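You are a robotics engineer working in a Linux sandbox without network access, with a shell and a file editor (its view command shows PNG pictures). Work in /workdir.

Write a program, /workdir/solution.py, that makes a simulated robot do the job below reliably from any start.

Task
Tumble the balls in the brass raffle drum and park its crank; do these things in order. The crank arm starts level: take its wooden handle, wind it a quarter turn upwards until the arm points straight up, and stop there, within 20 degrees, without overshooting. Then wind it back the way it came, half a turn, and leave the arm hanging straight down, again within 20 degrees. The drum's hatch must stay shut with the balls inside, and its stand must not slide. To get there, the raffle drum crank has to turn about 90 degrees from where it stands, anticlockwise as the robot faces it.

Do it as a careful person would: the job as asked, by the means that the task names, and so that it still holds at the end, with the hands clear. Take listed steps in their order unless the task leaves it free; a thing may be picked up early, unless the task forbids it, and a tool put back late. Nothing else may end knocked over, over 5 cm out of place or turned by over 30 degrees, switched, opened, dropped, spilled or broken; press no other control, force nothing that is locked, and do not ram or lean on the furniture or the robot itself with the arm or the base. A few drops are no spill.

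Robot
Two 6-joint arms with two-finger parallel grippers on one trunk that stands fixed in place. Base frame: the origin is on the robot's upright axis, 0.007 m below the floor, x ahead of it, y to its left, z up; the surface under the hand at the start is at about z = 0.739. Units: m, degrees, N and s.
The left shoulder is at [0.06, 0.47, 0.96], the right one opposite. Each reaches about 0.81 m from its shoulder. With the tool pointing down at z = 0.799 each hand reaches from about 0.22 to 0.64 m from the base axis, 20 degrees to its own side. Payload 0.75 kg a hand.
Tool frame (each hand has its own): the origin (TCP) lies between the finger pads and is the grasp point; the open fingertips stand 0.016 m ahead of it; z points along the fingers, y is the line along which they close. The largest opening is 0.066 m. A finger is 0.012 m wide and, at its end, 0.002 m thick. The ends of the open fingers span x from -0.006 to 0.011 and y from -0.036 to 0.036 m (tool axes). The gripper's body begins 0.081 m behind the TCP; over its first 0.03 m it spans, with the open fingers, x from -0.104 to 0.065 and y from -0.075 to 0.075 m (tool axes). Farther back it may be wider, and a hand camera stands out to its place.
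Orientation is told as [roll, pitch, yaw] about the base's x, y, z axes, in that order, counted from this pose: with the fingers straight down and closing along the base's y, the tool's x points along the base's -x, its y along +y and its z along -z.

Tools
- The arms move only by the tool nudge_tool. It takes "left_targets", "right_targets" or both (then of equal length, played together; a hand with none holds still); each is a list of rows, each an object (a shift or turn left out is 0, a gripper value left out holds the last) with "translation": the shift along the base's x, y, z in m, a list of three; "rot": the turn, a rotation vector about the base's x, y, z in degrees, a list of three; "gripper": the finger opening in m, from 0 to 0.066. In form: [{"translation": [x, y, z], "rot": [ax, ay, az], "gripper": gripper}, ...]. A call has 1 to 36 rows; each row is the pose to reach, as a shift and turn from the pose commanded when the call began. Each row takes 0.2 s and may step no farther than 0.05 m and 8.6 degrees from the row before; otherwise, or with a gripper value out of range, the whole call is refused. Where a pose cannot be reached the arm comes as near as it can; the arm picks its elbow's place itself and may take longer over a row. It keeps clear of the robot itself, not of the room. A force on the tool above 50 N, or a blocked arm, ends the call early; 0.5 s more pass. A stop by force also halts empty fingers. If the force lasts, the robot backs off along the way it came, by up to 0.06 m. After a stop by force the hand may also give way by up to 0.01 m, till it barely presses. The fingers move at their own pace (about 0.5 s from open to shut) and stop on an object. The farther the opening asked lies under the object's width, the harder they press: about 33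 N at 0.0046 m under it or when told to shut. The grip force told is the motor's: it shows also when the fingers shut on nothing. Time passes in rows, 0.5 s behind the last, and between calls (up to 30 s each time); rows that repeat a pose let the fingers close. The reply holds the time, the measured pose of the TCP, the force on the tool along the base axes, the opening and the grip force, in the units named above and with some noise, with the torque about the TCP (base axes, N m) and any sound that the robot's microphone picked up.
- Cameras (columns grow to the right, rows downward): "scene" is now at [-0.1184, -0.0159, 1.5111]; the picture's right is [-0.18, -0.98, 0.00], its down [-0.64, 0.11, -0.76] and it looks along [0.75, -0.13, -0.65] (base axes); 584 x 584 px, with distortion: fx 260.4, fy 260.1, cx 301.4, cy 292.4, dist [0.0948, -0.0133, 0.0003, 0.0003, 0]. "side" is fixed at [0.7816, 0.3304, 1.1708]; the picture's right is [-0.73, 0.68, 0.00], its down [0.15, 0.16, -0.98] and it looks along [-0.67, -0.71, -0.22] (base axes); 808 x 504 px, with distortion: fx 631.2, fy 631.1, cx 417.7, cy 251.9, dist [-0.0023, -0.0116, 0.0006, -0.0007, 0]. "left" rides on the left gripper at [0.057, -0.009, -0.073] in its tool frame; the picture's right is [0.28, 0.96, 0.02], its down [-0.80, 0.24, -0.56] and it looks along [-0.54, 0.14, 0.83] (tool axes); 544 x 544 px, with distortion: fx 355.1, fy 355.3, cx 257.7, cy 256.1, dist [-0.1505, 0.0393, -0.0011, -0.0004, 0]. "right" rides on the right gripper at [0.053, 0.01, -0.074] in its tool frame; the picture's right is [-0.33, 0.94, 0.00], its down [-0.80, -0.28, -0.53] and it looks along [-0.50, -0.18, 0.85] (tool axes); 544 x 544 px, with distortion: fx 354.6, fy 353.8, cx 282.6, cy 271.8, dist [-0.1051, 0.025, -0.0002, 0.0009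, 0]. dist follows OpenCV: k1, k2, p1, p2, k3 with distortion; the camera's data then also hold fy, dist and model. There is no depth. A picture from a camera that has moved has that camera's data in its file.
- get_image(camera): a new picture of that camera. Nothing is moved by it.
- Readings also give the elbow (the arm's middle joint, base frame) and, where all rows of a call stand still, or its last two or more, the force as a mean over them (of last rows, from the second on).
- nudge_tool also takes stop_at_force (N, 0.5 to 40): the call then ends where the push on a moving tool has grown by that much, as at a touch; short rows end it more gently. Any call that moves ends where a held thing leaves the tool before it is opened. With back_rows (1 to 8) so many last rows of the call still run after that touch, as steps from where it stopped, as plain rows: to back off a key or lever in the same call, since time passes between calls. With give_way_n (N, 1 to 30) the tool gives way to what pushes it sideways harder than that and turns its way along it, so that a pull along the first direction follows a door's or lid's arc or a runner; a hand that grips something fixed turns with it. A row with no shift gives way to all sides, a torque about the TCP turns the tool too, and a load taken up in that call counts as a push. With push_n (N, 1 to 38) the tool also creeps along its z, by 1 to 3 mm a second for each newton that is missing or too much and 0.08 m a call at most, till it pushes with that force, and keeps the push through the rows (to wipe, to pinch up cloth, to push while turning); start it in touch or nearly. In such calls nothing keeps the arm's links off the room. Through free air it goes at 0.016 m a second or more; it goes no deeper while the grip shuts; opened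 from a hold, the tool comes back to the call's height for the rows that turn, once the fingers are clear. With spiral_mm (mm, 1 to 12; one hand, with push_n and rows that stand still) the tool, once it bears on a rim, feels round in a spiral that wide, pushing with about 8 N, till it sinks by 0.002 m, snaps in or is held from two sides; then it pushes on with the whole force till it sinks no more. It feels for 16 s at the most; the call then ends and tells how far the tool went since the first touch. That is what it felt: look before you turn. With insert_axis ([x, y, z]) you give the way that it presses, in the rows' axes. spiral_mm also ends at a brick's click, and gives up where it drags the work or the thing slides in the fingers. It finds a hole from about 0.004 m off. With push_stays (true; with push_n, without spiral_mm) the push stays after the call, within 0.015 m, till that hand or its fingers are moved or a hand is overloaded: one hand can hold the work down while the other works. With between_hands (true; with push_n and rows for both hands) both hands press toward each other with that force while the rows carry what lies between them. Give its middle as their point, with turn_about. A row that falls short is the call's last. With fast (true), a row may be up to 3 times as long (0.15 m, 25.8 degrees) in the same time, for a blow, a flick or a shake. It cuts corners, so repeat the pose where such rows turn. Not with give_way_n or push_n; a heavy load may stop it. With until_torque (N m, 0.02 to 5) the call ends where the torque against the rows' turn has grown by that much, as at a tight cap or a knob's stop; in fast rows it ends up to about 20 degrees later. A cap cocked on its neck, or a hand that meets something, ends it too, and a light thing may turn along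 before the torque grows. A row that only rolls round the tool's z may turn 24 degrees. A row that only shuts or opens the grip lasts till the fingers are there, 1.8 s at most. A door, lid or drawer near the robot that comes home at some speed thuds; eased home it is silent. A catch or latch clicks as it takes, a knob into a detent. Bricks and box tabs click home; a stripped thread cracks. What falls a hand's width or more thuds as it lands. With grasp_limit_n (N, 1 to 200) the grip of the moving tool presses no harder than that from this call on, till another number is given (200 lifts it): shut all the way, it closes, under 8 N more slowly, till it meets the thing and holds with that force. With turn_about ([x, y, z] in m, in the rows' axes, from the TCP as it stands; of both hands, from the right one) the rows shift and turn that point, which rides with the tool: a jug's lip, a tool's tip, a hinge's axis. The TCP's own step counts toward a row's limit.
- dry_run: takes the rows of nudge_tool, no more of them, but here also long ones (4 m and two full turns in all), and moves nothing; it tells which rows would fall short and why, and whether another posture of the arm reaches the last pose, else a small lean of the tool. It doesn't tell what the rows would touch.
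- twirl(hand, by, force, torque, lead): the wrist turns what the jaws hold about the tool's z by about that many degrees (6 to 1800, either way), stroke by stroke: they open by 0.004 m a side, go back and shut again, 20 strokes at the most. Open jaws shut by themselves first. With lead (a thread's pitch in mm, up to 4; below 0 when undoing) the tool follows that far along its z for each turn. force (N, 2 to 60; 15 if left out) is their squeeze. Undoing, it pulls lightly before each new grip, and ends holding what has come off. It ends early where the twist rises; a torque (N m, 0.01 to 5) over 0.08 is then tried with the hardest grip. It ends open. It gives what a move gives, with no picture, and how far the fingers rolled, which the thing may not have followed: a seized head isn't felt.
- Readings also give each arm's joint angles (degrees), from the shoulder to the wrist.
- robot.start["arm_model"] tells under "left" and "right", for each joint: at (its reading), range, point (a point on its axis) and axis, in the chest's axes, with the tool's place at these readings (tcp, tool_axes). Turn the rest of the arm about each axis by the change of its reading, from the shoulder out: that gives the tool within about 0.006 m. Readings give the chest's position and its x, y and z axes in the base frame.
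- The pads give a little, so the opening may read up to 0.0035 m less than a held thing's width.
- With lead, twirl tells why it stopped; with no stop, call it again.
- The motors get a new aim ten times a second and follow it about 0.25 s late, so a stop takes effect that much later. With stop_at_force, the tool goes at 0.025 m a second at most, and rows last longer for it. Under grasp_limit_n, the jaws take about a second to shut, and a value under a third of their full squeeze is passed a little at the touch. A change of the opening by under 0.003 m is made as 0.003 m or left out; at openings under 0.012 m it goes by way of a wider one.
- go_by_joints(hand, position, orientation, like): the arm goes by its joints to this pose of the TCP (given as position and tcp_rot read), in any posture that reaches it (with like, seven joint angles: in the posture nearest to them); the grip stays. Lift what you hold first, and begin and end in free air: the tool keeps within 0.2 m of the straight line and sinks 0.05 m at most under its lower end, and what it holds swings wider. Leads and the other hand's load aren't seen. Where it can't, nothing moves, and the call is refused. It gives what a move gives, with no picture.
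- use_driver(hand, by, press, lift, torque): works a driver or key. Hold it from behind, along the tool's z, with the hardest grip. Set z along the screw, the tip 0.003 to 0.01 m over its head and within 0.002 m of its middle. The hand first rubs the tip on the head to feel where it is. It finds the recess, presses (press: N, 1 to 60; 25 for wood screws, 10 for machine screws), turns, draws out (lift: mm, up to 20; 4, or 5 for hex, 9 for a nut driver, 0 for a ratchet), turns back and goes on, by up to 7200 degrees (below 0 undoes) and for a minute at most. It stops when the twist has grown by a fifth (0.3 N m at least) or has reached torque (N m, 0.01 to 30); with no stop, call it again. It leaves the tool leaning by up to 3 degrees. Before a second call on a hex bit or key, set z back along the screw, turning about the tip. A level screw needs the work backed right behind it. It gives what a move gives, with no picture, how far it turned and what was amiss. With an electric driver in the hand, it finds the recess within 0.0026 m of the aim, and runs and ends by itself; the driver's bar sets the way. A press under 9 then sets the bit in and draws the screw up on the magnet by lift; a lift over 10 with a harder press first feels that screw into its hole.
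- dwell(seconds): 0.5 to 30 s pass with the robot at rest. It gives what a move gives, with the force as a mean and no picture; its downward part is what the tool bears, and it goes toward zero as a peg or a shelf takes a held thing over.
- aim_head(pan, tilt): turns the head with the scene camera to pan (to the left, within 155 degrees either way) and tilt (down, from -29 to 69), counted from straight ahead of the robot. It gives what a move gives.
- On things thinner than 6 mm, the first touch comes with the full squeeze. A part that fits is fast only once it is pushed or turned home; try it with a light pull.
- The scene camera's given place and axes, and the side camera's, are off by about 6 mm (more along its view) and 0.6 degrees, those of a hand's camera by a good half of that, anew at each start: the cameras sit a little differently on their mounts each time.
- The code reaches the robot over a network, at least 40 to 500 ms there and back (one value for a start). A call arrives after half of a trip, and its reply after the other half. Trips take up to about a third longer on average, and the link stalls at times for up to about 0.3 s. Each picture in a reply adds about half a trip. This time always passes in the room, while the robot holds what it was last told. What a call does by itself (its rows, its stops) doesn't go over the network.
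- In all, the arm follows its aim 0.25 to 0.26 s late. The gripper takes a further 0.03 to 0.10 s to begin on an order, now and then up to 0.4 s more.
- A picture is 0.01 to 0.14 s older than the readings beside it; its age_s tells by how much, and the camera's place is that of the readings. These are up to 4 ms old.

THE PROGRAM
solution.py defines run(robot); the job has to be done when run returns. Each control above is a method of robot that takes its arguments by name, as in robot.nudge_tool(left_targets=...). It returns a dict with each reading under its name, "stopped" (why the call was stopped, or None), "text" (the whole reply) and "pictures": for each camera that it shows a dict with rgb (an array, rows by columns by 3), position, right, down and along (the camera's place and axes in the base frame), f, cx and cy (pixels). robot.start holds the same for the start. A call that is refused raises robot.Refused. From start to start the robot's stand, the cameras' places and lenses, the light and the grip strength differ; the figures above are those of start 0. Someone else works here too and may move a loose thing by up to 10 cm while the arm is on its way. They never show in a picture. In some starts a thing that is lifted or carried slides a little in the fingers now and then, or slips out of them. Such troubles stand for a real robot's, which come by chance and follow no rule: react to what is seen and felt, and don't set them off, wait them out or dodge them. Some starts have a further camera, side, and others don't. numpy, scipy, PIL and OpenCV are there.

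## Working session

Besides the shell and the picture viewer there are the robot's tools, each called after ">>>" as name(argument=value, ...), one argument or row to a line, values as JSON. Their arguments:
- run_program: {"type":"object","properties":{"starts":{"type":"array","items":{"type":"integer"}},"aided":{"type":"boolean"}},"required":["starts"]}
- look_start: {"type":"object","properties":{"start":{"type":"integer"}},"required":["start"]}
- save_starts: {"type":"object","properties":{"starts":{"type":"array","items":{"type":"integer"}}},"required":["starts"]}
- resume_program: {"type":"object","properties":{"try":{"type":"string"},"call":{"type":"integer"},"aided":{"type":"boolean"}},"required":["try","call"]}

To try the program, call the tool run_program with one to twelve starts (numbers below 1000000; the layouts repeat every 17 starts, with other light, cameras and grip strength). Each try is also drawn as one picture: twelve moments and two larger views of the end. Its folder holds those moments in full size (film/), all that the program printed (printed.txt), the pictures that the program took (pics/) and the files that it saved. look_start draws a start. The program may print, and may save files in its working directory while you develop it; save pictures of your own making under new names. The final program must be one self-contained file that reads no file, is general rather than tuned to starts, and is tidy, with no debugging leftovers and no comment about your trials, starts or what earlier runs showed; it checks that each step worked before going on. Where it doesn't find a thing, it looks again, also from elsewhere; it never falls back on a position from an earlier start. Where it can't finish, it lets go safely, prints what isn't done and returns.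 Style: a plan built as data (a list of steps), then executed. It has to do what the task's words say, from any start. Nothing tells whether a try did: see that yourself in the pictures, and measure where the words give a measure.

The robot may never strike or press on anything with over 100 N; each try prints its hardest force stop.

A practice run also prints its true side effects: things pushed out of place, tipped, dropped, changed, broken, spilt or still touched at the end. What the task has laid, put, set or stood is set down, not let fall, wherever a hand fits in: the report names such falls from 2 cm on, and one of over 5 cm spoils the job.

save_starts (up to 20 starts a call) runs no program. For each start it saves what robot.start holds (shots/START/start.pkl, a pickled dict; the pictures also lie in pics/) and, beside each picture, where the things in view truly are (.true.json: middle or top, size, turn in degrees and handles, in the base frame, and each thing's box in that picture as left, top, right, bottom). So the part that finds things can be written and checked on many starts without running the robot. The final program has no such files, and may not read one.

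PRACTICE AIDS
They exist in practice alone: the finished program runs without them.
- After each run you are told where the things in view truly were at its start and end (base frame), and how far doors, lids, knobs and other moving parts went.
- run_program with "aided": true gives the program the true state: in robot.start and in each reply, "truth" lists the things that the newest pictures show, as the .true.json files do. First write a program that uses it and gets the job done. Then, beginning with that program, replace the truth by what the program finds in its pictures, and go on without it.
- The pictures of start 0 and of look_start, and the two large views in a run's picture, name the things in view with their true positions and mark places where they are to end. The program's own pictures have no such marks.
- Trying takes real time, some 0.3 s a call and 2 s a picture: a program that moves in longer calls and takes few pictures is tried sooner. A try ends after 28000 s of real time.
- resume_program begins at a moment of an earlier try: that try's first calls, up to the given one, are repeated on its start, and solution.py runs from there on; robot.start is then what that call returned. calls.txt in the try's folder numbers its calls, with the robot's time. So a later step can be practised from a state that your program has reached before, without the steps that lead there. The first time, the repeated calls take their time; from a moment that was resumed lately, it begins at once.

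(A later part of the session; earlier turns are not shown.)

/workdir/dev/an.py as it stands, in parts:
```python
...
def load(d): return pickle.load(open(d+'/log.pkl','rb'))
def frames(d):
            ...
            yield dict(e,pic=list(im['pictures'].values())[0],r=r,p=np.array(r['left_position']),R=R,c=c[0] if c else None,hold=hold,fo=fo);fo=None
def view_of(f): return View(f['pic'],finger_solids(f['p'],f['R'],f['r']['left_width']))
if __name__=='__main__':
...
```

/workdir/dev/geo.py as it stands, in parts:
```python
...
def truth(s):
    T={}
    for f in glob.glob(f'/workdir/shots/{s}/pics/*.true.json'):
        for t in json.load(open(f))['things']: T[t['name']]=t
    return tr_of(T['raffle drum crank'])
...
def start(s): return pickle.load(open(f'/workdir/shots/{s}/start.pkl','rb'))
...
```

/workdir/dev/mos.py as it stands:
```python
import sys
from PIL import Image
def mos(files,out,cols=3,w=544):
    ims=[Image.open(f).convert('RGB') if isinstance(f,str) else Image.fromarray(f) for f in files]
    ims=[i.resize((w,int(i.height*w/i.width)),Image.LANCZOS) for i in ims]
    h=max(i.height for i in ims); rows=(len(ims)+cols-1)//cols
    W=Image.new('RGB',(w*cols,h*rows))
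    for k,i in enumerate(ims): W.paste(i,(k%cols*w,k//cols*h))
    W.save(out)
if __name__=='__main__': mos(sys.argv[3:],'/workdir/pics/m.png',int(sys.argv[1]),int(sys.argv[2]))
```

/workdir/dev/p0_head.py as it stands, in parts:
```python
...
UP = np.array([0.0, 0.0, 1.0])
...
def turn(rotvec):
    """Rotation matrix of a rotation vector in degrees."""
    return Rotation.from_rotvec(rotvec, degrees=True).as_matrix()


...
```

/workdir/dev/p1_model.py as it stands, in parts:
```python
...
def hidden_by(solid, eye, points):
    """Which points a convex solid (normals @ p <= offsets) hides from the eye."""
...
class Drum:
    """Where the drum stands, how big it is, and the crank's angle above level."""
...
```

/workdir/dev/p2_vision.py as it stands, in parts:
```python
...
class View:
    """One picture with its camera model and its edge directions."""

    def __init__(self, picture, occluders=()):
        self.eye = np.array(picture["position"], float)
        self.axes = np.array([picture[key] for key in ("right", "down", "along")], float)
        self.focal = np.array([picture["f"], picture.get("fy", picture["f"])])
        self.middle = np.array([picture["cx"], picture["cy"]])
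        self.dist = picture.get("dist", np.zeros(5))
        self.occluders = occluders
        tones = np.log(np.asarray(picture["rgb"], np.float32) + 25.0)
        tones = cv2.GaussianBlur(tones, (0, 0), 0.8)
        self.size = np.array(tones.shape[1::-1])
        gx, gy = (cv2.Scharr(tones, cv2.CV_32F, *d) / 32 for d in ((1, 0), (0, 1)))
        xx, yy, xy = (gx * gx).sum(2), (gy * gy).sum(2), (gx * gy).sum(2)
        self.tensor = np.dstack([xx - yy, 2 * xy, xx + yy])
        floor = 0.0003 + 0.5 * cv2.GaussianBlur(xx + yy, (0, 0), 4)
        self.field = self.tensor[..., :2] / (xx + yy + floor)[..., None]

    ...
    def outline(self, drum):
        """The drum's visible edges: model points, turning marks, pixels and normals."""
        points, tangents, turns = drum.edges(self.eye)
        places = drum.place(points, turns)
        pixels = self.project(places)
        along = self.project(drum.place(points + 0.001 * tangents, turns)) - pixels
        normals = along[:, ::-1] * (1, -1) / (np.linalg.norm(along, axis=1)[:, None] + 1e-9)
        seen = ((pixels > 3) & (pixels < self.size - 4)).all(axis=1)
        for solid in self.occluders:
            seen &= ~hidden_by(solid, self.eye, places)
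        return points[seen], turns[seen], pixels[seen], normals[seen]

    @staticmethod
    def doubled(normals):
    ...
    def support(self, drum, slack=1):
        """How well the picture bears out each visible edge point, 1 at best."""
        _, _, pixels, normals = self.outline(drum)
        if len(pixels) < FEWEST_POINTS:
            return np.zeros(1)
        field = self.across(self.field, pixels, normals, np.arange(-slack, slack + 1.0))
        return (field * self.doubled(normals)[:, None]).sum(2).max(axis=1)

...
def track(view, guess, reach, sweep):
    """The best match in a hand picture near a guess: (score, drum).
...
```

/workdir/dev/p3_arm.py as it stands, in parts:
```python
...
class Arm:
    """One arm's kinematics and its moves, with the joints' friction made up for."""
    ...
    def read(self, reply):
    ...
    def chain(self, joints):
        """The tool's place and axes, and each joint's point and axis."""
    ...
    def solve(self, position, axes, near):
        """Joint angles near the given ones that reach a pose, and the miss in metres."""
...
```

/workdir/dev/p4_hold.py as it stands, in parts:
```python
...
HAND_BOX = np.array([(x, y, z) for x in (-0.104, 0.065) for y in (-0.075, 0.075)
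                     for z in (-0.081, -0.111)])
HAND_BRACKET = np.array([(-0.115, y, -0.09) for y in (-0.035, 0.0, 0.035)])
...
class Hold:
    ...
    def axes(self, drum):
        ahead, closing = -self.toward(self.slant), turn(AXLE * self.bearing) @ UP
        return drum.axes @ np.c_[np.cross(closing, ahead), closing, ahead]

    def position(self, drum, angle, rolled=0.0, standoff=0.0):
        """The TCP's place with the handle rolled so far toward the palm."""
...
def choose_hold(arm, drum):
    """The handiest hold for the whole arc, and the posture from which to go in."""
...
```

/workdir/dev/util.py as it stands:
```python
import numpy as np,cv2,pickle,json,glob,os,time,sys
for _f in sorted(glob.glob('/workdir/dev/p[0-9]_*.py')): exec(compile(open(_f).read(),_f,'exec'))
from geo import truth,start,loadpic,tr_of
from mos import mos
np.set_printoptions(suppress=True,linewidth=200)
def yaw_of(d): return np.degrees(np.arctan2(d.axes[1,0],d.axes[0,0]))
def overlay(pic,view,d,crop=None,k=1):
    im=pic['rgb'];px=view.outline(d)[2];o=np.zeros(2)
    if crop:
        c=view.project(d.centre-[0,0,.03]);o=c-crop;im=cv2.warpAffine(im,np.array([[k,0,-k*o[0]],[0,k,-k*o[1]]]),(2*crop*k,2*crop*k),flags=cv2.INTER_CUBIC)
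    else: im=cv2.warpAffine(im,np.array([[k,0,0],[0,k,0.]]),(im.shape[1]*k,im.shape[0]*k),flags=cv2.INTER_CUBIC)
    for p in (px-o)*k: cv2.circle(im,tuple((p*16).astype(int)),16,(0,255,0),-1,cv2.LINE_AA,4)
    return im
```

View /workdir/pics/m.png

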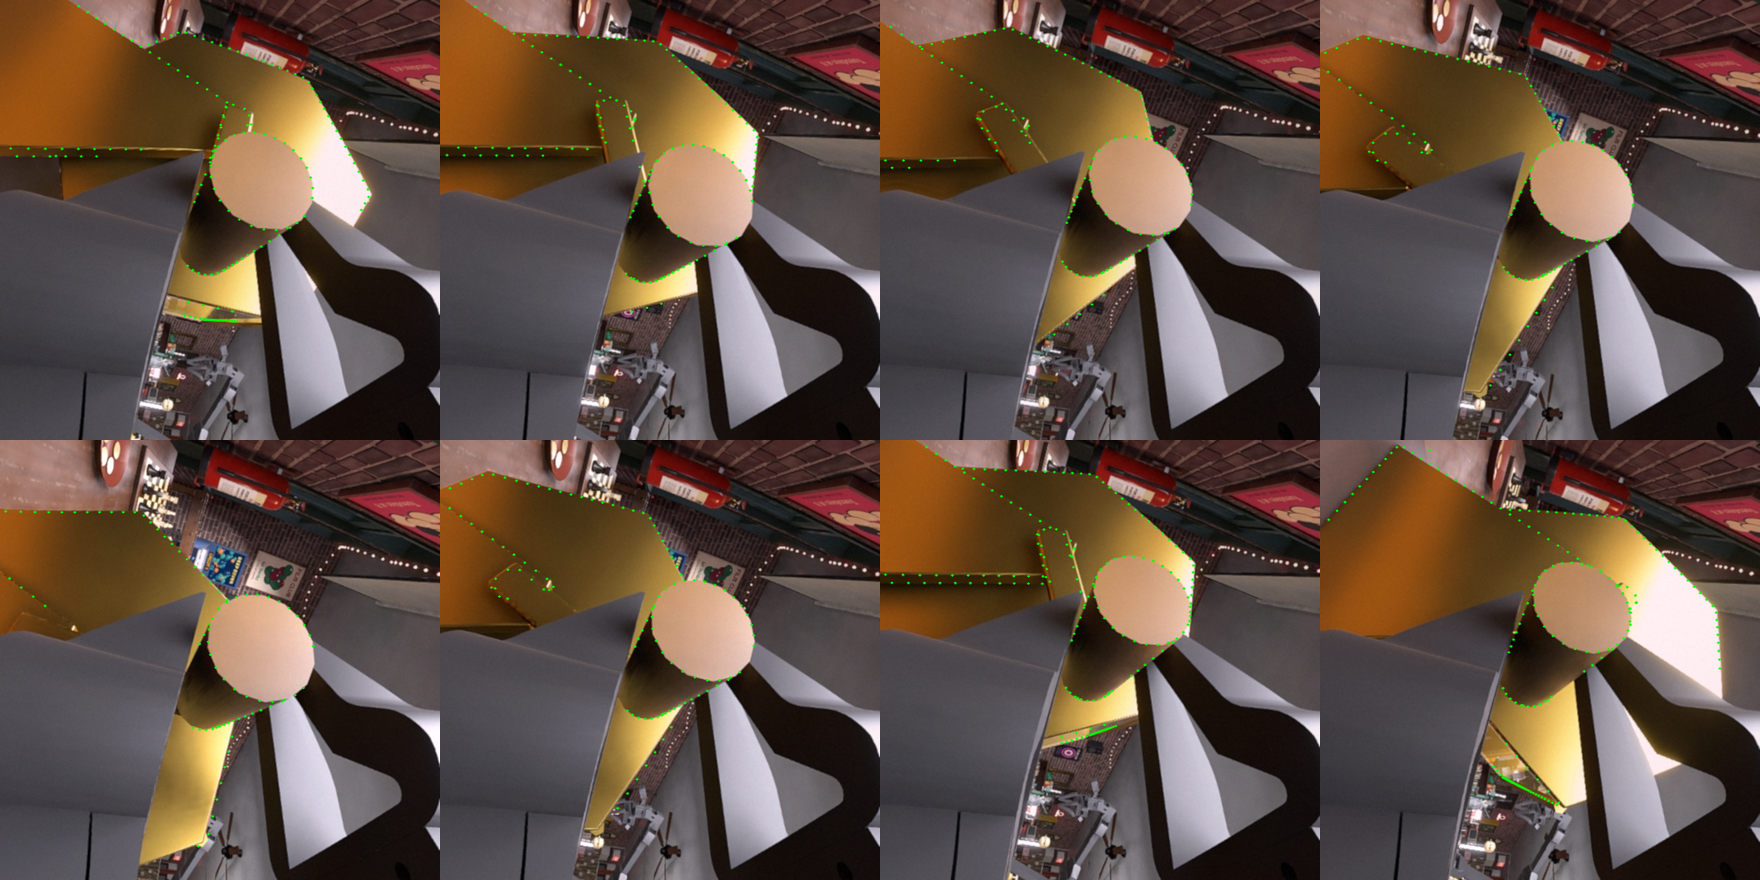

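```bash
cd /workdir/dev; export OMP_NUM_THREADS=1; python an.py ../runs/007_start2 | cut -c1-130; python an.py ../runs/007_start4 4 10 13 16 22 28 32 36| cut -c1-130; cat t_plan.py
```

```text
Hold(bearing=95, slant=40, way_in=16.0)
 0 t 13 sc0.75 a  0.1 T -0.2 slide[0 0]     0.0 rot[ 0 -2 -3]    udn[-152  -40  -15]w66.1 
 1 t 16 sc0.71 a  0.1 T -0.2 slide[0 0]     0.0 rot[ 0 -2 -4]    udn[-76 -15   0]  w66.1 miss[ 1  1 -1]     F0.0 g0 
 2 t 17 sc0.71 a  0.2 T -0.2 slide[0 0]     0.0 rot[ 0 -2 -3]    udn[-38  -6   1]  w66.1 miss[-1  1  0]     F0.0 g0 
 3 t 19 sc0.67 a -0.8 T -0.2 slide[0 0]     0.0 rot[ 0 -2 -3]    udn[1 4 1]        w66.1 miss[0 1 0]        F0.0 g0 
 4 t 24 sc0.73 a  0.5 T  1.4 slide[0 0]     0.0 rot[ 0 -2 -3]    udn[ 2  6 -4]     w17.1 
 5 t 26 sc0.72 a  5.9 T  7.1 slide[0 0]     0.0 rot[ 1 -1 -3]    udn[ 1  6 -4]     w17.1 miss[ 0  1 -6]     F2.0 g3 
 6 t 28 sc0.71 a 13.3 T 14.7 slide[0 0]     0.0 rot[ 0 -2 -3]    udn[ 1  7 -3]     w17.4 miss[ 0  1 -6]     F3.2 g4 
 7 t 30 sc0.72 a 21.0 T 21.7 slide[0 0]     0.0 rot[ 0 -2 -3]    udn[ 2  4 -4]     w17.6 miss[ 0  1 -2]     F3.8 g5 
 8 t 32 sc0.70 a 33.1 T 34.4 slide[0 0]     0.0 rot[ 1 -1 -3]    udn[ 1  2 -4]     w18.5 miss[ 0 -2  2]     F4.4 g3 
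 9 t 34 sc0.70 a 45.2 T 45.3 slide[0 0]     0.0 rot[ 1 -2 -3]    udn[ 2  2 -4]     w18.5 miss[-1 -1 -1]     F3.8 g4 
10 t 36 sc0.69 a 60.2 T 60.0 slide[0 0]     0.0 rot[ 1 -2 -3]    udn[ 1  1 -4]     w18.2 miss[ 1 -4  1]     F3.3 g3 
11 t 38 sc0.67 a 69.8 T 69.8 slide[0 1]     0.0 rot[ 1 -2 -3]    udn[ 1  1 -4]     w18.5 miss[-1  1 -2]     F2.1 g4 
12 t 40 sc0.69 a 79.7 T 79.9 slide[0 1]     0.0 rot[ 1 -2 -4]    udn[ 1  1 -4]     w18.2 miss[ 0  0 -1]     F2.2 g4 
13 t 41 sc0.71 a 89.2 T 89.2 slide[0 1]     0.0 rot[ 1 -2 -4]    udn[ 2  2 -4]     w18.5 miss[ 0 -1 -1]     F2.2 g3 
14 t 44 sc0.70 a 76.6 T 76.7 slide[0 1]     0.0 rot[ 1 -2 -3]    udn[ 1  6 -4]     w16.8 miss[ 0  3 -4]     F2.0 g4  the held thin
15 t 46 sc0.70 a 69.7 T 69.7 slide[0 1]     0.0 rot[ 1 -2 -3]    udn[ 1  5 -4]     w17.4 miss[ 0 -3  2]     F1.3 g5 
16 t 48 sc0.67 a 61.2 T 62.1 slide[0 1]     0.0 rot[ 1 -1 -3]    udn[ 2  4 -5]     w17.6 miss[ 0 -3  3]     F2.1 g3 
17 t 50 sc0.70 a 53.7 T 54.2 slide[0 1]     0.0 rot[ 1 -2 -3]    udn[ 1  2 -4]     w18.2 miss[ 0 -2  3]     F2.5 g4 
18 t 52 sc0.68 a 44.9 T 46.2 slide[0 1]     0.0 rot[ 1 -1 -3]    udn[ 1  2 -5]     w18.5 miss[ 0 -2  2]     F3.1 g5 
19 t 54 sc0.69 a 38.2 T 39.5 slide[0 1]     0.0 rot[ 1 -1 -3]    udn[ 1  2 -4]     w18.2 miss[ 0 -2  4]     F3.4 g5 
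20 t 56 sc0.70 a 33.4 T 34.7 slide[0 1]     0.0 rot[ 1 -1 -3]    udn[ 0  2 -4]     w18.5 miss[ 0 -3  6]     F4.3 g5 
21 t 58 sc0.72 a 23.7 T 24.8 slide[0 1]     0.0 rot[ 1 -2 -3]    udn[ 0  2 -4]     w18.2 miss[0 0 2]        F5.6 g4 
22 t 60 sc0.74 a 15.7 T 16.6 slide[-1  1]   0.0 rot[ 0 -2 -3]    udn[ 2  3 -4]     w18.2 miss[0 0 3]        F5.6 g4 
23 t 62 sc0.74 a  6.5 T  7.4 slide[-1  1]   0.0 rot[ 0 -2 -3]    udn[ 0  4 -4]     w17.9 miss[0 0 2]        F6.1 g4 
24 t 63 sc0.73 a -2.9 T -1.9 slide[-1  1]   0.0 rot[ 1 -2 -3]    udn[-1  4 -4]     w17.6 miss[1 0 3]        F6.3 g3 
25 t 66 sc0.72 a-12.0 T-11.3 slide[-1  1]   0.0 rot[ 0 -2 -3]    udn[ 0  7 -5]     w16.8 miss[0 0 0]        F6.5 g12 
26 t 67 sc0.74 a-21.2 T-20.0 slide[-1  1]   0.0 rot[ 0 -2 -3]    udn[ 0  8 -5]     w16.8 miss[0 1 2]        F6.7 g3 
27 t 69 sc0.70 a-30.2 T-28.9 slide[-1  1]   0.0 rot[ 0 -2 -3]    udn[ 0  9 -5]     w16.5 miss[0 1 1]        F6.9 g2 
28 t 71 sc0.72 a-39.0 T-37.8 slide[-1  1]   0.0 rot[ 0 -2 -3]    udn[ 0 11 -4]     w16.5 miss[0 1 1]        F7.1 g1 
29 t 73 sc0.73 a-47.3 T-46.6 slide[0 1]     0.0 rot[-1 -2 -3]    udn[ 0 13 -5]     w16.5 miss[0 1 1]        F7.4 g2 
30 t 75 sc0.74 a-56.1 T-56.1 slide[0 1]     0.0 rot[-1 -2 -3]    udn[-1 13 -4]     w16.5 miss[1 1 2]        F7.9 g2 
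31 t 77 sc0.69 a-68.5 T-67.3 slide[0 1]    -0.6 rot[-1 -2 -2]    udn[-2 13 -5]     w16.5 miss[ 2 -3  1]     F8.2 g2 
32 t 79 sc0.73 a-68.5 T-80.1 slide[1 2]    -0.6 rot[-2 -3 -2]    udn[ -3  10 -21]  w16.8 miss[ 3 -6  4]     F7.6 g3 
33 t 80 sc0.72 a-73.9 T-96.6 slide[1 2]    -0.6 rot[-2 -3 -2]    udn[ -4   6 -31]  w17.1 miss[ 3 -6  3]     F9.0 g3 
34 t 82 sc0.65 a-85.8 T-118.2 slide[1 2]    -0.6 rot[-1 -1 -4]    udn[ -7  -3 -36]  w17.4 miss[  4 -11   9]  F9.0 g4 
35 t 84 sc0.51 a-87.3 T-118.8 slide[1 2]    -0.6 rot[ 0 -1 -4]    udn[-12  -6 -45]  w66.1 
36 t 87 sc0.44 a-87.0 T-118.8 slide[1 2]    -0.6 rot[ 0 -2 -4]    udn[-85 -36   1]  w66.1 miss[-2 -3 11]     F0.0 g0 
Hold(bearing=35, slant=40, way_in=16.0)
 0 t 14 sc0.69 a -1.3 T -0.2 slide[0 0]     0.0 rot[2 2 3]       udn[-119  -51   10]w66.0 
 1 t 16 sc0.70 a -0.9 T -0.2 slide[0 0]     0.0 rot[2 1 3]       udn[-73 -18  -3]  w66.0 miss[1 0 0]        F0.0 g0 
 2 t 17 sc0.66 a -0.6 T -0.2 slide[0 0]     0.0 rot[2 1 3]       udn[-38  -7   3]  w66.0 miss[ 0  1 -2]     F0.0 g0 
 3 t 19 sc0.65 a -0.6 T -0.2 slide[0 0]     0.0 rot[2 1 3]       udn[-2  3  0]     w66.0 miss[ 1 -1  0]     F0.0 g0 
 4 t 20 sc0.65 a -0.8 T -0.2 slide[0 0]     0.0 rot[2 1 3]       udn[1 5 1]        w66.0 miss[-1 -1 -2]     F0.0 g0 
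 5 t 22 sc0.66 a -1.1 T -0.2 slide[0 0]     0.0 rot[2 1 3]       udn[1 3 1]        w66.0 miss[-1  0 -1]     F0.0 g0 
 6 t 27 sc0.67 a  0.4 T  1.4 slide[0 0]     0.0 rot[2 1 3]       udn[1 1 2]        w21.5 
 7 t 28 sc0.62 a 10.4 T 10.6 slide[0 0]     0.0 rot[2 2 3]       udn[2 1 2]        w21.5 miss[-1 -1 -2]     F2.0 g4 
 8 t 30 sc0.57 a 18.6 T 19.1 slide[0 0]     0.0 rot[2 1 3]       udn[2 2 2]        w21.3 miss[-1  0 -3]     F2.0 g3 
 9 t 32 sc0.62 a 29.5 T 29.9 slide[0 0]     0.0 rot[2 3 3]       udn[3 2 2]        w21.0 miss[-1 -1  0]     F2.4 g2 
10 t 34 sc0.67 a 39.3 T 39.6 slide[0 0]     0.0 rot[2 3 3]       udn[5 3 1]        w21.0 miss[-3  0 -1]     F2.2 g2 
11 t 36 sc0.69 a 49.4 T 49.6 slide[0 0]     0.0 rot[2 3 2]       udn[5 5 1]        w20.0 miss[-2 -2 -1]     F2.3 g3  the held thin
12 t 38 sc0.67 a 63.8 T 64.0 slide[0 0]     0.0 rot[2 3 2]       udn[3 5 2]        w20.5 miss[ 0 -3  2]     F2.3 g4 
13 t 39 sc0.64 a 72.9 T 72.3 slide[0 0]     0.0 rot[2 2 2]       udn[3 4 2]        w20.5 miss[-1  2  1]     F1.2 g5 
14 t 42 sc0.58 a 85.4 T 83.6 slide[0 0]     0.0 rot[3 1 2]       udn[3 3 2]        w21.0 miss[-1 -1  1]     F1.4 g4 
15 t 43 sc0.62 a 77.3 T 74.3 slide[0 0]     0.0 rot[4 0 2]       udn[3 1 2]        w21.5 miss[-1 -1  0]     F2.0 g5 
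16 t 45 sc0.68 a 67.0 T 66.4 slide[0 0]     0.0 rot[2 2 2]       udn[2 1 1]        w21.3 miss[ 1 -3 -1]     F2.5 g5 
17 t 47 sc0.71 a 58.4 T 58.4 slide[0 0]     0.0 rot[2 3 2]       udn[1 1 1]        w21.7 miss[ 1 -4  1]     F2.4 g4 
18 t 49 sc0.68 a 51.1 T 51.7 slide[0 0]     0.0 rot[2 3 2]       udn[0 1 1]        w21.5 miss[ 0 -4  2]     F2.8 g3 
19 t 51 sc0.69 a 43.3 T 44.1 slide[0 0]     0.0 rot[2 3 3]       udn[-1  1  1]     w21.5 miss[ 1 -2  2]     F3.4 g4 
20 t 53 sc0.63 a 34.1 T 34.9 slide[0 0]     0.0 rot[2 3 3]       udn[0 1 1]        w21.3 miss[ 0 -1  1]     F4.0 g2 
21 t 55 sc0.58 a 23.5 T 25.5 slide[0 0]     0.0 rot[2 3 3]       udn[0 1 0]        w21.5 miss[ 0 -1  2]     F4.2 g3 
22 t 56 sc0.59 a 17.1 T 17.8 slide[0 0]     0.0 rot[2 2 3]       udn[-2  2  1]     w21.0 miss[ 1 -1  2]     F4.0 g2 
23 t 58 sc0.62 a  6.2 T  7.1 slide[0 0]     0.0 rot[2 2 3]       udn[-3  2  2]     w21.5 miss[ 2  0 -1]     F4.9 g2 
24 t 60 sc0.63 a -3.7 T -3.1 slide[0 0]     0.0 rot[2 1 3]       udn[-3  2  2]     w21.0 miss[ 2 -1  0]     F4.7 g2 
25 t 62 sc0.66 a-13.9 T-13.6 slide[0 0]     0.0 rot[2 1 3]       udn[-5  4  2]     w20.8 miss[ 2 -2 -1]     F4.7 g4 
26 t 65 sc0.65 a-23.0 T-22.6 slide[0 0]     0.0 rot[2 1 3]       udn[-6  6  2]     w20.0 miss[ 3 -2  0]     F4.7 g1  the held thin
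27 t 67 sc0.66 a-28.3 T-28.0 slide[0 0]     0.0 rot[2 0 3]       udn[-7 15  2]     w18.2 miss[ 2 -4  1]     F4.9 g3 
28 t 69 sc0.69 a-37.6 T-37.3 slide[0 0]     0.0 rot[2 0 3]       udn[-8 22  2]     w16.5 miss[ 3 -5 -3]     F6.1 g3  the held thin
29 t 71 sc0.49 a-42.6 T-50.3 slide[0 0]     0.0 rot[2 1 3]       udn[-3 39  7]     w16.0 miss[ 0 -4 -3]     F6.3 g2 
30 t 73 sc0.58 a-58.5 T-59.7 slide[0 0]     0.0 rot[2 1 2]       udn[-5 38  6]     w14.0 miss[ 3 -6 -1]     F7.5 g3  the held thin
31 t 75 sc0.66 a-71.6 T-72.6 slide[0 0]     0.0 rot[3 3 2]       udn[-4 41  7]     w14.0 miss[ 1 -4  0]     F6.0 g3 
32 t 77 sc0.60 a-84.8 T-86.4 slide[0 0]     0.0 rot[3 2 2]       udn[-1 46  6]     w14.3 miss[ 1 -6  0]     F5.3 g4 
33 t 79 sc0.60 a-91.7 T-94.5 slide[0 0]     0.0 rot[1 1 2]       udn[ 0 48  3]     w14.3 miss[ 1 -7  1]     F4.5 g4 
34 t 81 sc0.51 a-91.4 T-94.5 slide[0 0]     0.0 rot[2 1 3]       udn[-4 46 -1]     w66.0 
35 t 84 sc0.70 a-94.2 T-94.5 slide[0 0]     0.0 rot[1 0 3]       udn[-89 -38 -11]  w66.0 miss[-3 -1 12]     F0.0 g0 
from util import *
class Rb: pass
rng=np.random.default_rng(0)
for s in range(17):
    r=Rb();r.start=start(s);arm=Arm(r,'left');p,yaw,k=truth(s);d=Drum(p,turn(UP*yaw),k);t=time.time()
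    arm.joints=arm.solve(np.array([.28,.47,1.17]),TOOL_DOWN,arm.joints)[0]
    h,q=choose_hold(arm,d);Q=[q]
    for a in (0,45,90,0,-45,-90): Q.append(arm.solve(h.position(d,a),h.axes(d),Q[-1])[0])
    Q=np.array(Q)
    tr=np.array([arm.chain(x)[0] for x in np.linspace(arm.joints,q,20)])
    print(s,h.bearing,h.slant,h.way_in,Q.min(0).round().astype(int),Q.max(0).round().astype(int),'roll %.3f'%h.first_roll(d,[90,-90]),'dist %.2f'%np.linalg.norm(tr-h.position(d,0),axis=1).min(),'u %.2f'%((tr-p)@d.axes[:,0]/k).min(),'%.1fs'%(time.time()-t))Traceback (most recent call last):
  File "/workdir/dev/an.py", line 29, in <module>
    mos([overlay(F[i]['pic'],view_of(F[i]),Drum(**F[i]['fit'])) for i in idx],'/workdir/pics/m.png',4,440)
                 ~^^^
IndexError: list index out of range
```

View /workdir/pics/m.png

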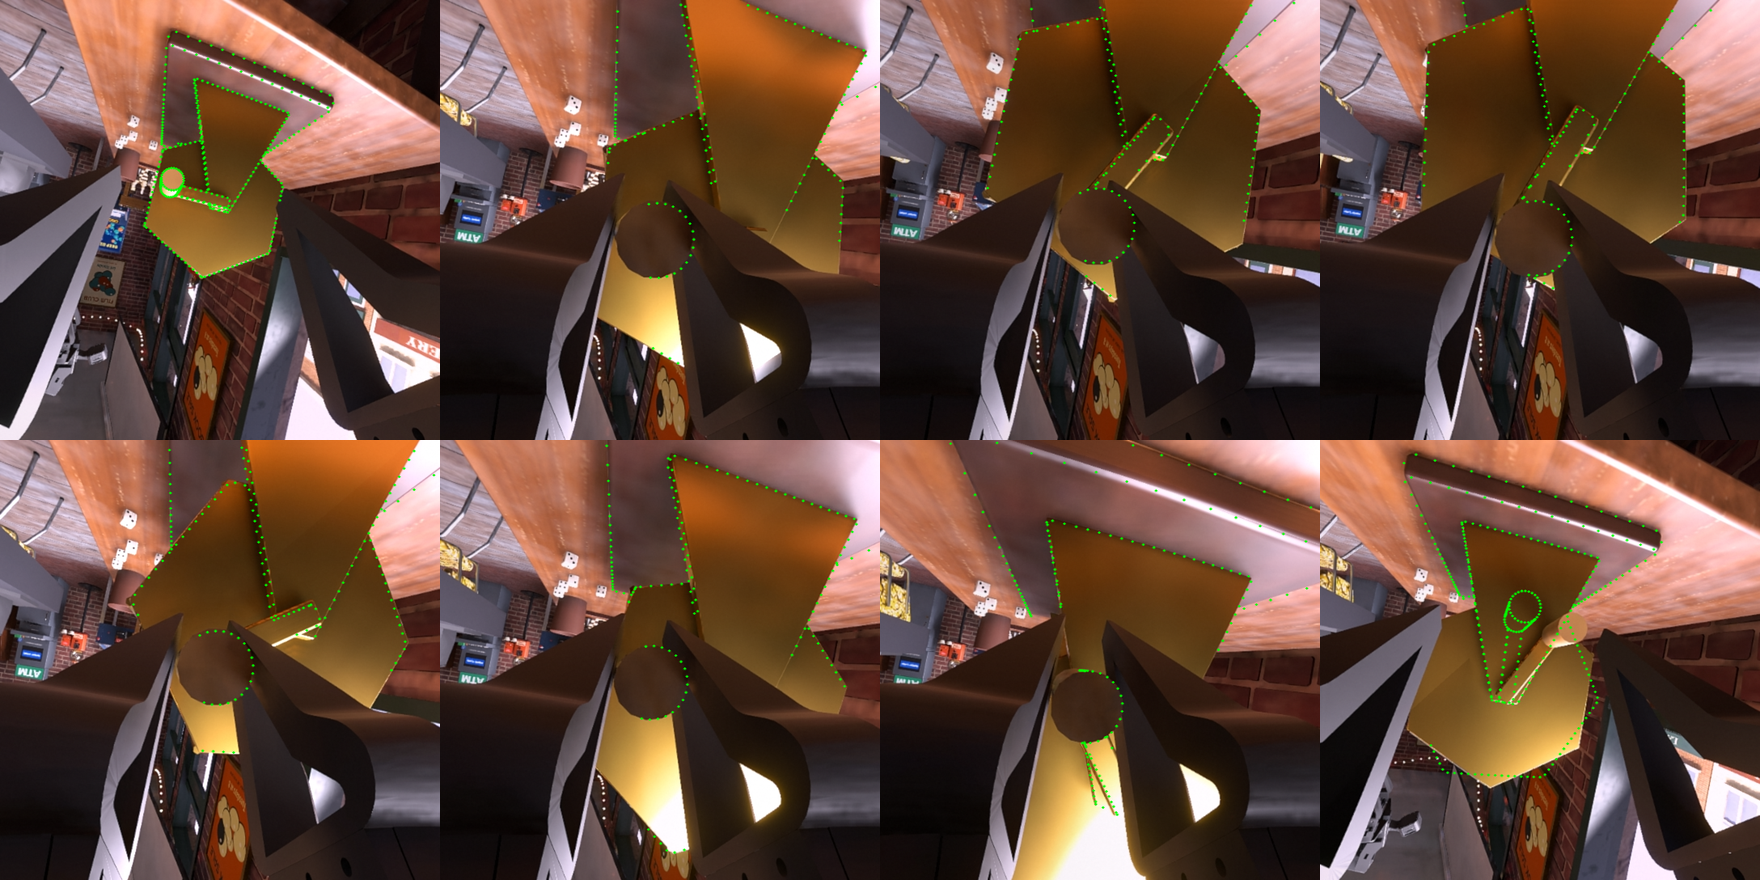

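```bash
cd /workdir/dev; export OMP_NUM_THREADS=1
python - <<'E'
s=open('p2_vision.py').read()
s=s.replace('''    def __init__(self, picture, occluders=()):
''','''    def __init__(self, picture, occluders=(), spacing=1):
''').replace('''        self.occluders = occluders
''','''        self.occluders, self.spacing = occluders, spacing
''').replace('''            seen &= ~hidden_by(solid, self.eye, places)
        return points''','''            seen &= ~hidden_by(solid, self.eye, places)
        cells = pixels[seen] // self.spacing @ (1, self.size[0])
        seen = np.flatnonzero(seen)[np.unique(cells, return_index=True)[1]]
        return points''')
open('p2_vision.py','w').write(s)
s=open('an.py').read()
s=s.replace("f['r']['left_width']))","f['r']['left_width']),6)")
open('an.py','w').write(s)
E
cat > t_track.py <<'E'
from an import *
cv2.setNumThreads(1)
def f(d):
    rng=np.random.default_rng(0);o=[];g=None;t=time.time()
    for i,f in enumerate(frames(d)):
        if not f['c']: continue
        ang=(f['c']['now']+90)%360-180
        g=replace(Drum(**f['guess']),angle=ang+(rng.uniform(-8,8) if i else 0))
        sc,g=track(view_of(f),g,110 if i==0 else 30,15);o.append((sc,g.angle-ang))
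    o=np.array(o);print(d,'score min %.2f med %.2f'%(o[:,0].min(),np.median(o[:,0])),'angle err',o[:,1].min().round(1),o[:,1].max().round(1),'at',np.abs(o[:,1]).argmax(),o[:,0].argmin(),'%.2fs'%((time.time()-t)/len(o)),flush=True)
for c in (0.1,0.25,0.4):
    View.evidence=lambda self,drum,slack=1: float((self.support(drum, slack) - c - 0.05 * slack).sum())
    print(c)
    for d in sys.argv[1:]: f(d)
E
python t_track.py ../runs/007*
```

```text
0.1
../runs/007_start11 score min 0.56 med 0.71 angle err -0.5 4.4 at 16 38 0.19s
../runs/007_start13 score min 0.45 med 0.72 angle err -1.8 3.7 at 15 14 0.18s
../runs/007_start2 score min 0.66 med 0.72 angle err -2.3 1.1 at 33 16 0.18s
../runs/007_start4 score min 0.50 med 0.67 angle err -1.1 2.7 at 31 34 0.19s
0.25
../runs/007_start11 score min 0.60 med 0.71 angle err -0.5 4.4 at 16 16 0.20s
../runs/007_start13 score min 0.45 med 0.72 angle err -1.8 3.7 at 15 14 0.19s
../runs/007_start2 score min 0.66 med 0.72 angle err -2.3 1.1 at 33 16 0.18s
../runs/007_start4 score min 0.39 med 0.67 angle err -14.1 5.6 at 33 13 0.19s
0.4
../runs/007_start11 score min 0.60 med 0.71 angle err -0.5 4.4 at 16 16 0.20s
../runs/007_start13 score min 0.42 med 0.72 angle err -4.0 3.7 at 14 14 0.19s
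../runs/007_start2 score min 0.66 med 0.72 angle err -2.3 1.1 at 33 16 0.21s
../runs/007_start4 score min 0.39 med 0.67 angle err -19.3 5.6 at 33 13 0.20s
```

```bash
cd /workdir/dev; export OMP_NUM_THREADS=1; cat geo.py; python t_plan.py; python - <<'E'
import json,glob
t=json.load(open(glob.glob('/workdir/shots/2/pics/*scene.true.json')[0]))
print(json.dumps(t)[:2500])
E
grep -h "stopped\|left the tool" ../runs/007_start4/calls.txt | head -3; python - <<'E'
import pickle
st,L=pickle.load(open('/workdir/runs/007_start4/log.pkl','rb'))
print([e['reply']['stopped'] for e in L if 'reply' in e and e['reply'].get('stopped')][:1])
print([e['reply']['text'] for e in L if e['kind']=='go_by_joints'])
E
```

```text
import numpy as np,cv2,pickle,json,glob
from kin import *
def truth(s):
    T={}
    for f in glob.glob(f'/workdir/shots/{s}/pics/*.true.json'):
        for t in json.load(open(f))['things']: T[t['name']]=t
    return tr_of(T['raffle drum crank'])
def tr_of(c):
    a=unit(c['axis']);p=np.array(c['pivot']);h=np.array(c['handles'][0])
    return p,np.degrees(np.arctan2(a[1],a[0])),np.linalg.norm(h-p)/np.hypot(0.068,0.1655)
def start(s): return pickle.load(open(f'/workdir/shots/{s}/start.pkl','rb'))
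def loadpic(f):
    d=json.load(open(f.replace('.png','.json'))); d['rgb']=cv2.imread(f)[:,:,::-1].copy(); return d
def proj(pic,P):
    M=np.array([pic['right'],pic['down'],pic['along']]);X=(P-np.array(pic['position']))@M.T
    x=X[...,0]/X[...,2];y=X[...,1]/X[...,2];k1,k2,p1,p2,k3=pic['dist'];r=x*x+y*y;g=1+r*(k1+r*(k2+r*k3))
    return np.stack([pic['cx']+pic['f']*(x*g+2*p1*x*y+p2*(r+2*x*x)),pic['cy']+pic['fy']*(y*g+p1*(r+2*y*y)+2*p2*x*y)],-1)
0 55 40 16.0 [ 67  27  59 -78  36  34] [ 83  53  95 -59  49  65] roll 0.001 dist 0.14 u 0.30 0.1s
1 25 40 16.0 [  50   16   80 -121   31   35] [ 65  46 118 -95  49  66] roll 0.003 dist 0.14 u 0.30 0.2s
2 95 40 16.0 [  35   14   79   55   29 -105] [ 47  47 118  80  40 -72] roll 0.004 dist 0.14 u 0.31 0.3s
3 65 40 16.0 [ 60  26  65 -79  26  39] [ 75  53 102 -55  37  77] roll 0.000 dist 0.14 u 0.31 0.1s
4 5 45 18.0 [  60   18   89 -119   52   33] [  81   42  119 -102   74   55] roll 0.002 dist 0.14 u 0.29 0.2s
5 75 40 16.0 [  -9   -8   85   44   27 -113] [  8  26 122  72  44 -80] roll 0.001 dist 0.14 u 0.29 0.2s
6 35 40 16.0 [ -26    5   95 -102  -67  -13] [ -3  29 119 -80 -48  21] roll 0.003 dist 0.14 u 0.29 0.2s
7 65 40 16.0 [ 62  29  55 -70  39  43] [ 79  53  89 -54  54  69] roll 0.000 dist 0.14 u 0.29 0.1s
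8 55 40 16.0 [  16   25   66 -119  -37   17] [ 31  57 108 -83 -25  61] roll 0.001 dist 0.14 u 0.31 0.3s
9 55 35 14.0 [ -26  -15  101 -114  -50   12] [ -2  19 134 -74 -29  57] roll 0.001 dist 0.14 u 0.29 0.2s
10 35 35 14.0 [ 55  25  60 -94  42  26] [ 72  50  96 -74  56  55] roll 0.003 dist 0.14 u 0.30 0.1s
11 5 50 20.0 [  6  26  61 -73 -54 -55] [ 22  56 106 -42 -30 -18] roll 0.002 dist 0.14 u 0.29 0.2s
12 5 55 22.0 [  46   24   63 -150   23   40] [  53   59  118 -123   51   75] roll 0.002 dist 0.14 u 0.29 0.3s
13 5 60 60.0 [-47  32  62 -91 -85 -36] [-26  56  94 -80 -65 -12] roll 0.002 dist 0.13 u -0.00 0.1s
14 95 40 16.0 [ -47    2  120   52   50 -138] [ -19   28  136   79   70 -110] roll 0.005 dist 0.14 u 0.26 0.1s
15 15 50 20.0 [  40   23   79 -143   27   53] [  47   54  125 -126   51   81] roll 0.003 dist 0.14 u 0.30 0.3s
16 35 40 16.0 [ 10  27  68 -94 -42 -20] [ 26  58 111 -57 -27  21] roll 0.002 dist 0.14 u 0.31 0.3s
{"time_s": 0.0, "things": [{"name": "raffle drum crank", "centre": [0.461, -0.154, 0.869], "handles": [[0.385, -0.018, 0.869]], "moves": "turns", "axis": [-0.17, 0.99, 0.0], "pivot": [0.473, -0.159, 0.869], "now": 89.8, "shut_open": [0.0, 360.0], "box": [289, 257, 390, 320]}, {"name": "raffle ball", "centre": [0.46, -0.093, 0.801], "size": [0.036, 0.036, 0.036], "yaw": 100.0, "tilt": 177, "foot_top_z": [0.782, 0.82], "box": [317, 296, 326, 307]}, {"name": "raffle ball", "centre": [0.491, -0.088, 0.818], "size": [0.036, 0.036, 0.036], "yaw": 100.0, "tilt": 66, "foot_top_z": [0.794, 0.841], "box": [315, 286, 324, 297]}, {"name": "raffle ball", "centre": [0.469, -0.137, 0.8], "size": [0.036, 0.036, 0.036], "yaw": 100.0, "tilt": 165, "foot_top_z": [0.778, 0.822], "box": [328, 294, 339, 305]}, {"name": "raffle ball", "centre": [0.5, -0.131, 0.818], "size": [0.036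, 0.036, 0.036], "yaw": 100.0, "tilt": 39, "foot_top_z": [0.793, 0.843], "box": [326, 283, 337, 294]}, {"name": "raffle drum hatch", "centre": [0.555, -0.145, 0.868], "handles": [[0.57, -0.142, 0.843]], "moves": "turns", "axis": [0.17, -0.99, 0.0], "pivot": [0.555, -0.145, 0.915], "now": 0.0, "shut_open": [0.0, 115.0], "box": [306, 257, 361, 278]}, {"name": "raffle ball", "centre": [0.477, -0.181, 0.8], "size": [0.036, 0.036, 0.036], "yaw": 100.0, "tilt": 143, "foot_top_z": [0.775, 0.825], "box": [342, 292, 353, 303]}, {"name": "raffle ball", "centre": [0.507, -0.175, 0.818], "size": [0.036, 0.036, 0.036], "yaw": 100.0, "tilt": 12, "foot_top_z": [0.797, 0.839], "box": [339, 281, 350, 292]}, {"name": "raffle ball", "centre": [0.484, -0.224, 0.8], "size": [0.036, 0.036, 0.036], "yaw": 100.0, "tilt": 168, "foot_top_z": [0.779, 0.821], "box": [354, 290, 365, 301]}, {"name": "raffle ball", "centre": [0.515, -0.219, 0.818], "size": [0.036, 0.036, 0.036], "yaw": 100.0, "tilt": 54, "foot_top_z": [0.793, 0.843], "box": [352, 280, 363, 290]}, {"name": "raffle drum", "centre": [0.473, -0.159, 0.795], "size": [0.315, 0.204, 0.167], "yaw": 100.0, "tilt": 0, "foot_top_z": [0.711, 0.878], "box": [288, 284, 393, 347]}, {"name": "die", "centre": [0.329, -0.278, 0.72], "size": [0.017, 0.017, 0.017], "yaw": -109.0, "tilt": 0, "foot_top_z": [0.711, 0.729], "box": [378, 345, 385, 353]}, {"name": "die", "centre": [0.334, -0.365, 0.72], "size": [0.017, 0.017, 0.017], "yaw": 180.0, "tilt": 0, "foot_top_z": [0.711, 0.729], "box": [405, 343, 414, 351]}, {"name": "die", "centre": [0.386, -0.383, 0.72], "size": [0.017, 0.017, 0.01
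['stopped in row 3 (left hand): the held thing left the tool; the commanded pose is now the measured one']
['t: 14.0\nleft_position: [0.3346, 0.0885, 1.0102]\nleft_tcp_rot: [65.5, -25.8, -98.8]\nleft_ft_force: [1.1, -1.4, 6.6]\nleft_torque: [0.02, -0.08, 0.31]\nleft_width: 0.066\nleft_gripper_force: 0.1\nleft_joint angles: [72.5, 5.0, 0.0, 119.2, -90.7, 47.4, 54.9]\nleft_elbow: [0.086, 0.3881, 1.2538]\nright_position: [0.2845, -0.4709, 1.1831]\nright_tcp_rot: [0.2, 0.9, -0.1]\nright_ft_force: [9.3, 1.6, 5.1]\nright_torque: [-0.1, -0.49, -0.07]\nright_width: 0.066\nright_gripper_force: 0.0\nright_joint angles: [-0.5, -20.1, 0.0, 86.4, 0.2, 114.6, -0.4]\nright_elbow: [0.013, -0.47, 1.2619]\nchest position: [-0.0002, 0.0001, 0.96]\nchest axes: [[1.0, 0.0, 0.0], [0.0, 1.0, 0.0], [0.0, 0.0, 1.0]]\nhead pan, tilt: [-7.0, 47.1]']
```

```bash
cd /workdir/dev; export OMP_NUM_THREADS=1; cat > t_clear.py <<'E'
from util import *
class Rb: pass
def body(arm,q):
    p,R,pts,_=arm.chain(q)
    S=[(p+R@c,0.0) for c in np.vstack([HAND_BOX,HAND_BRACKET,[(0.06,0,-.07),(0.09,0,-.1)]])]
    S+=[(p+R@np.array([0,y,z]),0.012) for y in(-.04,.04) for z in (0.01,-.02,-.05)]
    S+=[(p-R[:,2]*t,0.04) for t in np.arange(.1,.21,.025)]
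    w=p-.2*R[:,2];S+=[(w+(pts[2]-w)*t,.04) for t in np.linspace(0,1,10)]
    return np.array([s[0] for s in S]),np.array([s[1] for s in S])
def dist(t,P,r):
    l=np.abs((P-t['centre'])@turn(UP*t['yaw']))-np.array(t['size'])/2
    return (np.linalg.norm(np.maximum(l,0),axis=1)-r).min()
for s in sorted(int(x) for x in os.listdir('/workdir/shots')):
    r=Rb();r.start=start(s);arm=Arm(r,'left');p,yaw,k=truth(s);d=Drum(p,turn(UP*yaw),k)
    T=[t for f in glob.glob(f'/workdir/shots/{s}/pics/*.true.json') for t in json.load(open(f))['things'] if 'raffle' not in t['name'] and 'size' in t]
    D=dict(centre=p+d.axes[:,0]*.035,yaw=yaw,size=np.array([.31,.2,.2])*k)
    o=[]
    for a in (Arm(r,'right'),arm):
        goal=np.r_[0.28, a.home_points[1][1], max(1.18, a.position[2])];m=9
        for x in np.linspace(a.position,goal,15):
            a.joints=a.solve(x,a.axes,a.joints)[0];m=min(m,dist(D,*body(a,a.joints)))
        o.append('%.2f(%.2f)'%(m,dist(D,*body(a,a.home))))
    h,q=choose_hold(arm,d);Q=list(np.linspace(arm.joints,q,20))
    sw=min(dist(D,*body(arm,x)) for x in Q)
    for a,off in ((0,0),(45,0),(90,0),(0,0),(-45,0),(-90,0),(-90,.09)): Q.append(arm.solve(h.position(d,a,0,off),h.axes(d),Q[-1])[0])
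    B=[body(arm,x) for x in Q];P=np.vstack([b[0] for b in B]);rr=np.concatenate([b[1] for b in B])
    near=sorted({(round(dist(t,P,rr),2),t['name']) for t in T})[:2]
    print(s,s%17,h.bearing,h.slant,'park',*o,'swing %.2f'%sw,'table %.3f'%((P[:,2]-rr).min()-(p[2]-.17*k)),[(float(a),b) for a,b in near])
E
python t_clear.py
```

```text
0 0 55 40 park 0.08(0.08) 0.15(0.15) swing 0.08 table 0.055 [(0.15, 'die'), (0.24, 'die')]
1 1 25 40 park 0.18(0.18) 0.19(0.19) swing 0.09 table 0.036 [(0.23, 'die'), (0.26, 'die')]
2 2 95 40 park 0.06(0.06) 0.14(0.14) swing 0.09 table 0.070 [(0.25, 'die'), (0.33, 'die')]
3 3 65 40 park 0.15(0.15) 0.11(0.11) swing 0.08 table 0.058 [(0.19, 'die'), (0.24, 'die')]
4 4 5 45 park 0.12(0.12) 0.13(0.13) swing 0.07 table 0.035 [(0.21, 'die')]
5 5 75 40 park 0.56(0.56) 0.23(0.24) swing 0.08 table 0.077 []
6 6 35 40 park 0.47(0.47) 0.17(0.17) swing 0.09 table 0.045 []
7 7 65 40 park 0.10(0.10) 0.16(0.16) swing 0.07 table 0.061 [(0.1, 'die'), (0.16, 'die')]
8 8 55 40 park 0.39(0.45) 0.19(0.19) swing 0.09 table 0.052 [(0.47, 'die'), (0.48, 'dice cup')]
9 9 55 35 park 0.60(0.60) 0.18(0.19) swing 0.09 table 0.058 []
10 10 35 35 park 0.18(0.18) 0.20(0.20) swing 0.08 table 0.038 [(0.11, 'die'), (0.16, 'die')]
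11 11 5 50 park 0.32(0.32) 0.22(0.22) swing 0.09 table 0.035 [(0.38, 'die'), (0.43, 'die')]
12 12 5 55 park 0.26(0.35) 0.19(0.19) swing 0.08 table 0.033 [(0.34, 'die'), (0.45, 'die')]
13 13 5 60 park 0.73(0.73) 0.23(0.23) swing 0.03 table 0.035 []
14 14 95 40 park 0.61(0.61) 0.10(0.10) swing 0.06 table 0.071 []
15 15 15 50 park 0.23(0.23) 0.19(0.19) swing 0.09 table 0.030 [(0.15, 'die'), (0.21, 'die')]
16 16 35 40 park 0.24(0.24) 0.30(0.30) swing 0.09 table 0.036 [(0.3, 'die'), (0.36, 'die')]
17 0 55 40 park 0.10(0.10) 0.15(0.15) swing 0.08 table 0.055 [(0.15, 'die'), (0.24, 'die')]
18 1 25 40 park 0.35(0.43) 0.18(0.18) swing 0.09 table 0.036 [(0.38, 'die'), (0.41, 'dice cup')]
19 2 95 40 park 0.07(0.07) 0.13(0.13) swing 0.09 table 0.070 [(0.25, 'die'), (0.33, 'die')]
20 3 65 40 park 0.13(0.13) 0.19(0.19) swing 0.08 table 0.058 [(0.19, 'die'), (0.24, 'die')]
21 4 5 45 park 0.14(0.13) 0.16(0.16) swing 0.07 table 0.035 [(0.21, 'die')]
22 5 75 40 park 0.56(0.56) 0.25(0.26) swing 0.08 table 0.077 []
23 6 35 40 park 0.47(0.47) 0.17(0.17) swing 0.09 table 0.045 []
24 7 65 40 park 0.09(0.09) 0.17(0.17) swing 0.07 table 0.061 [(0.1, 'die'), (0.16, 'die')]
25 8 55 40 park 0.39(0.45) 0.25(0.25) swing 0.09 table 0.052 [(0.47, 'die'), (0.48, 'dice cup')]
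26 9 55 35 park 0.60(0.60) 0.17(0.17) swing 0.09 table 0.058 []
27 10 35 35 park 0.18(0.18) 0.20(0.20) swing 0.08 table 0.038 [(0.11, 'die'), (0.16, 'die')]
28 11 5 50 park 0.32(0.32) 0.23(0.23) swing 0.09 table 0.035 [(0.38, 'die'), (0.43, 'die')]
29 12 5 55 park 0.26(0.35) 0.20(0.20) swing 0.08 table 0.033 [(0.34, 'die'), (0.45, 'die')]
30 13 5 60 park 0.73(0.73) 0.21(0.21) swing 0.03 table 0.035 []
31 14 95 40 park 0.61(0.61) 0.19(0.19) swing 0.06 table 0.071 []
32 15 15 50 park 0.23(0.23) 0.19(0.19) swing 0.09 table 0.030 [(0.15, 'die'), (0.21, 'die')]
33 16 35 40 park 0.42(0.47) 0.27(0.27) swing 0.09 table 0.036 [(0.43, 'dice cup'), (0.66, 'black knight')]
34 0 55 40 park 0.13(0.13) 0.14(0.14) swing 0.08 table 0.055 [(0.15, 'die'), (0.24, 'die')]
51 0 55 40 park 0.06(0.06) 0.14(0.14) swing 0.08 table 0.055 [(0.15, 'die'), (0.24, 'die')]
68 0 55 40 park 0.06(0.06) 0.12(0.12) swing 0.08 table 0.055 [(0.15, 'die'), (0.24, 'die')]
```

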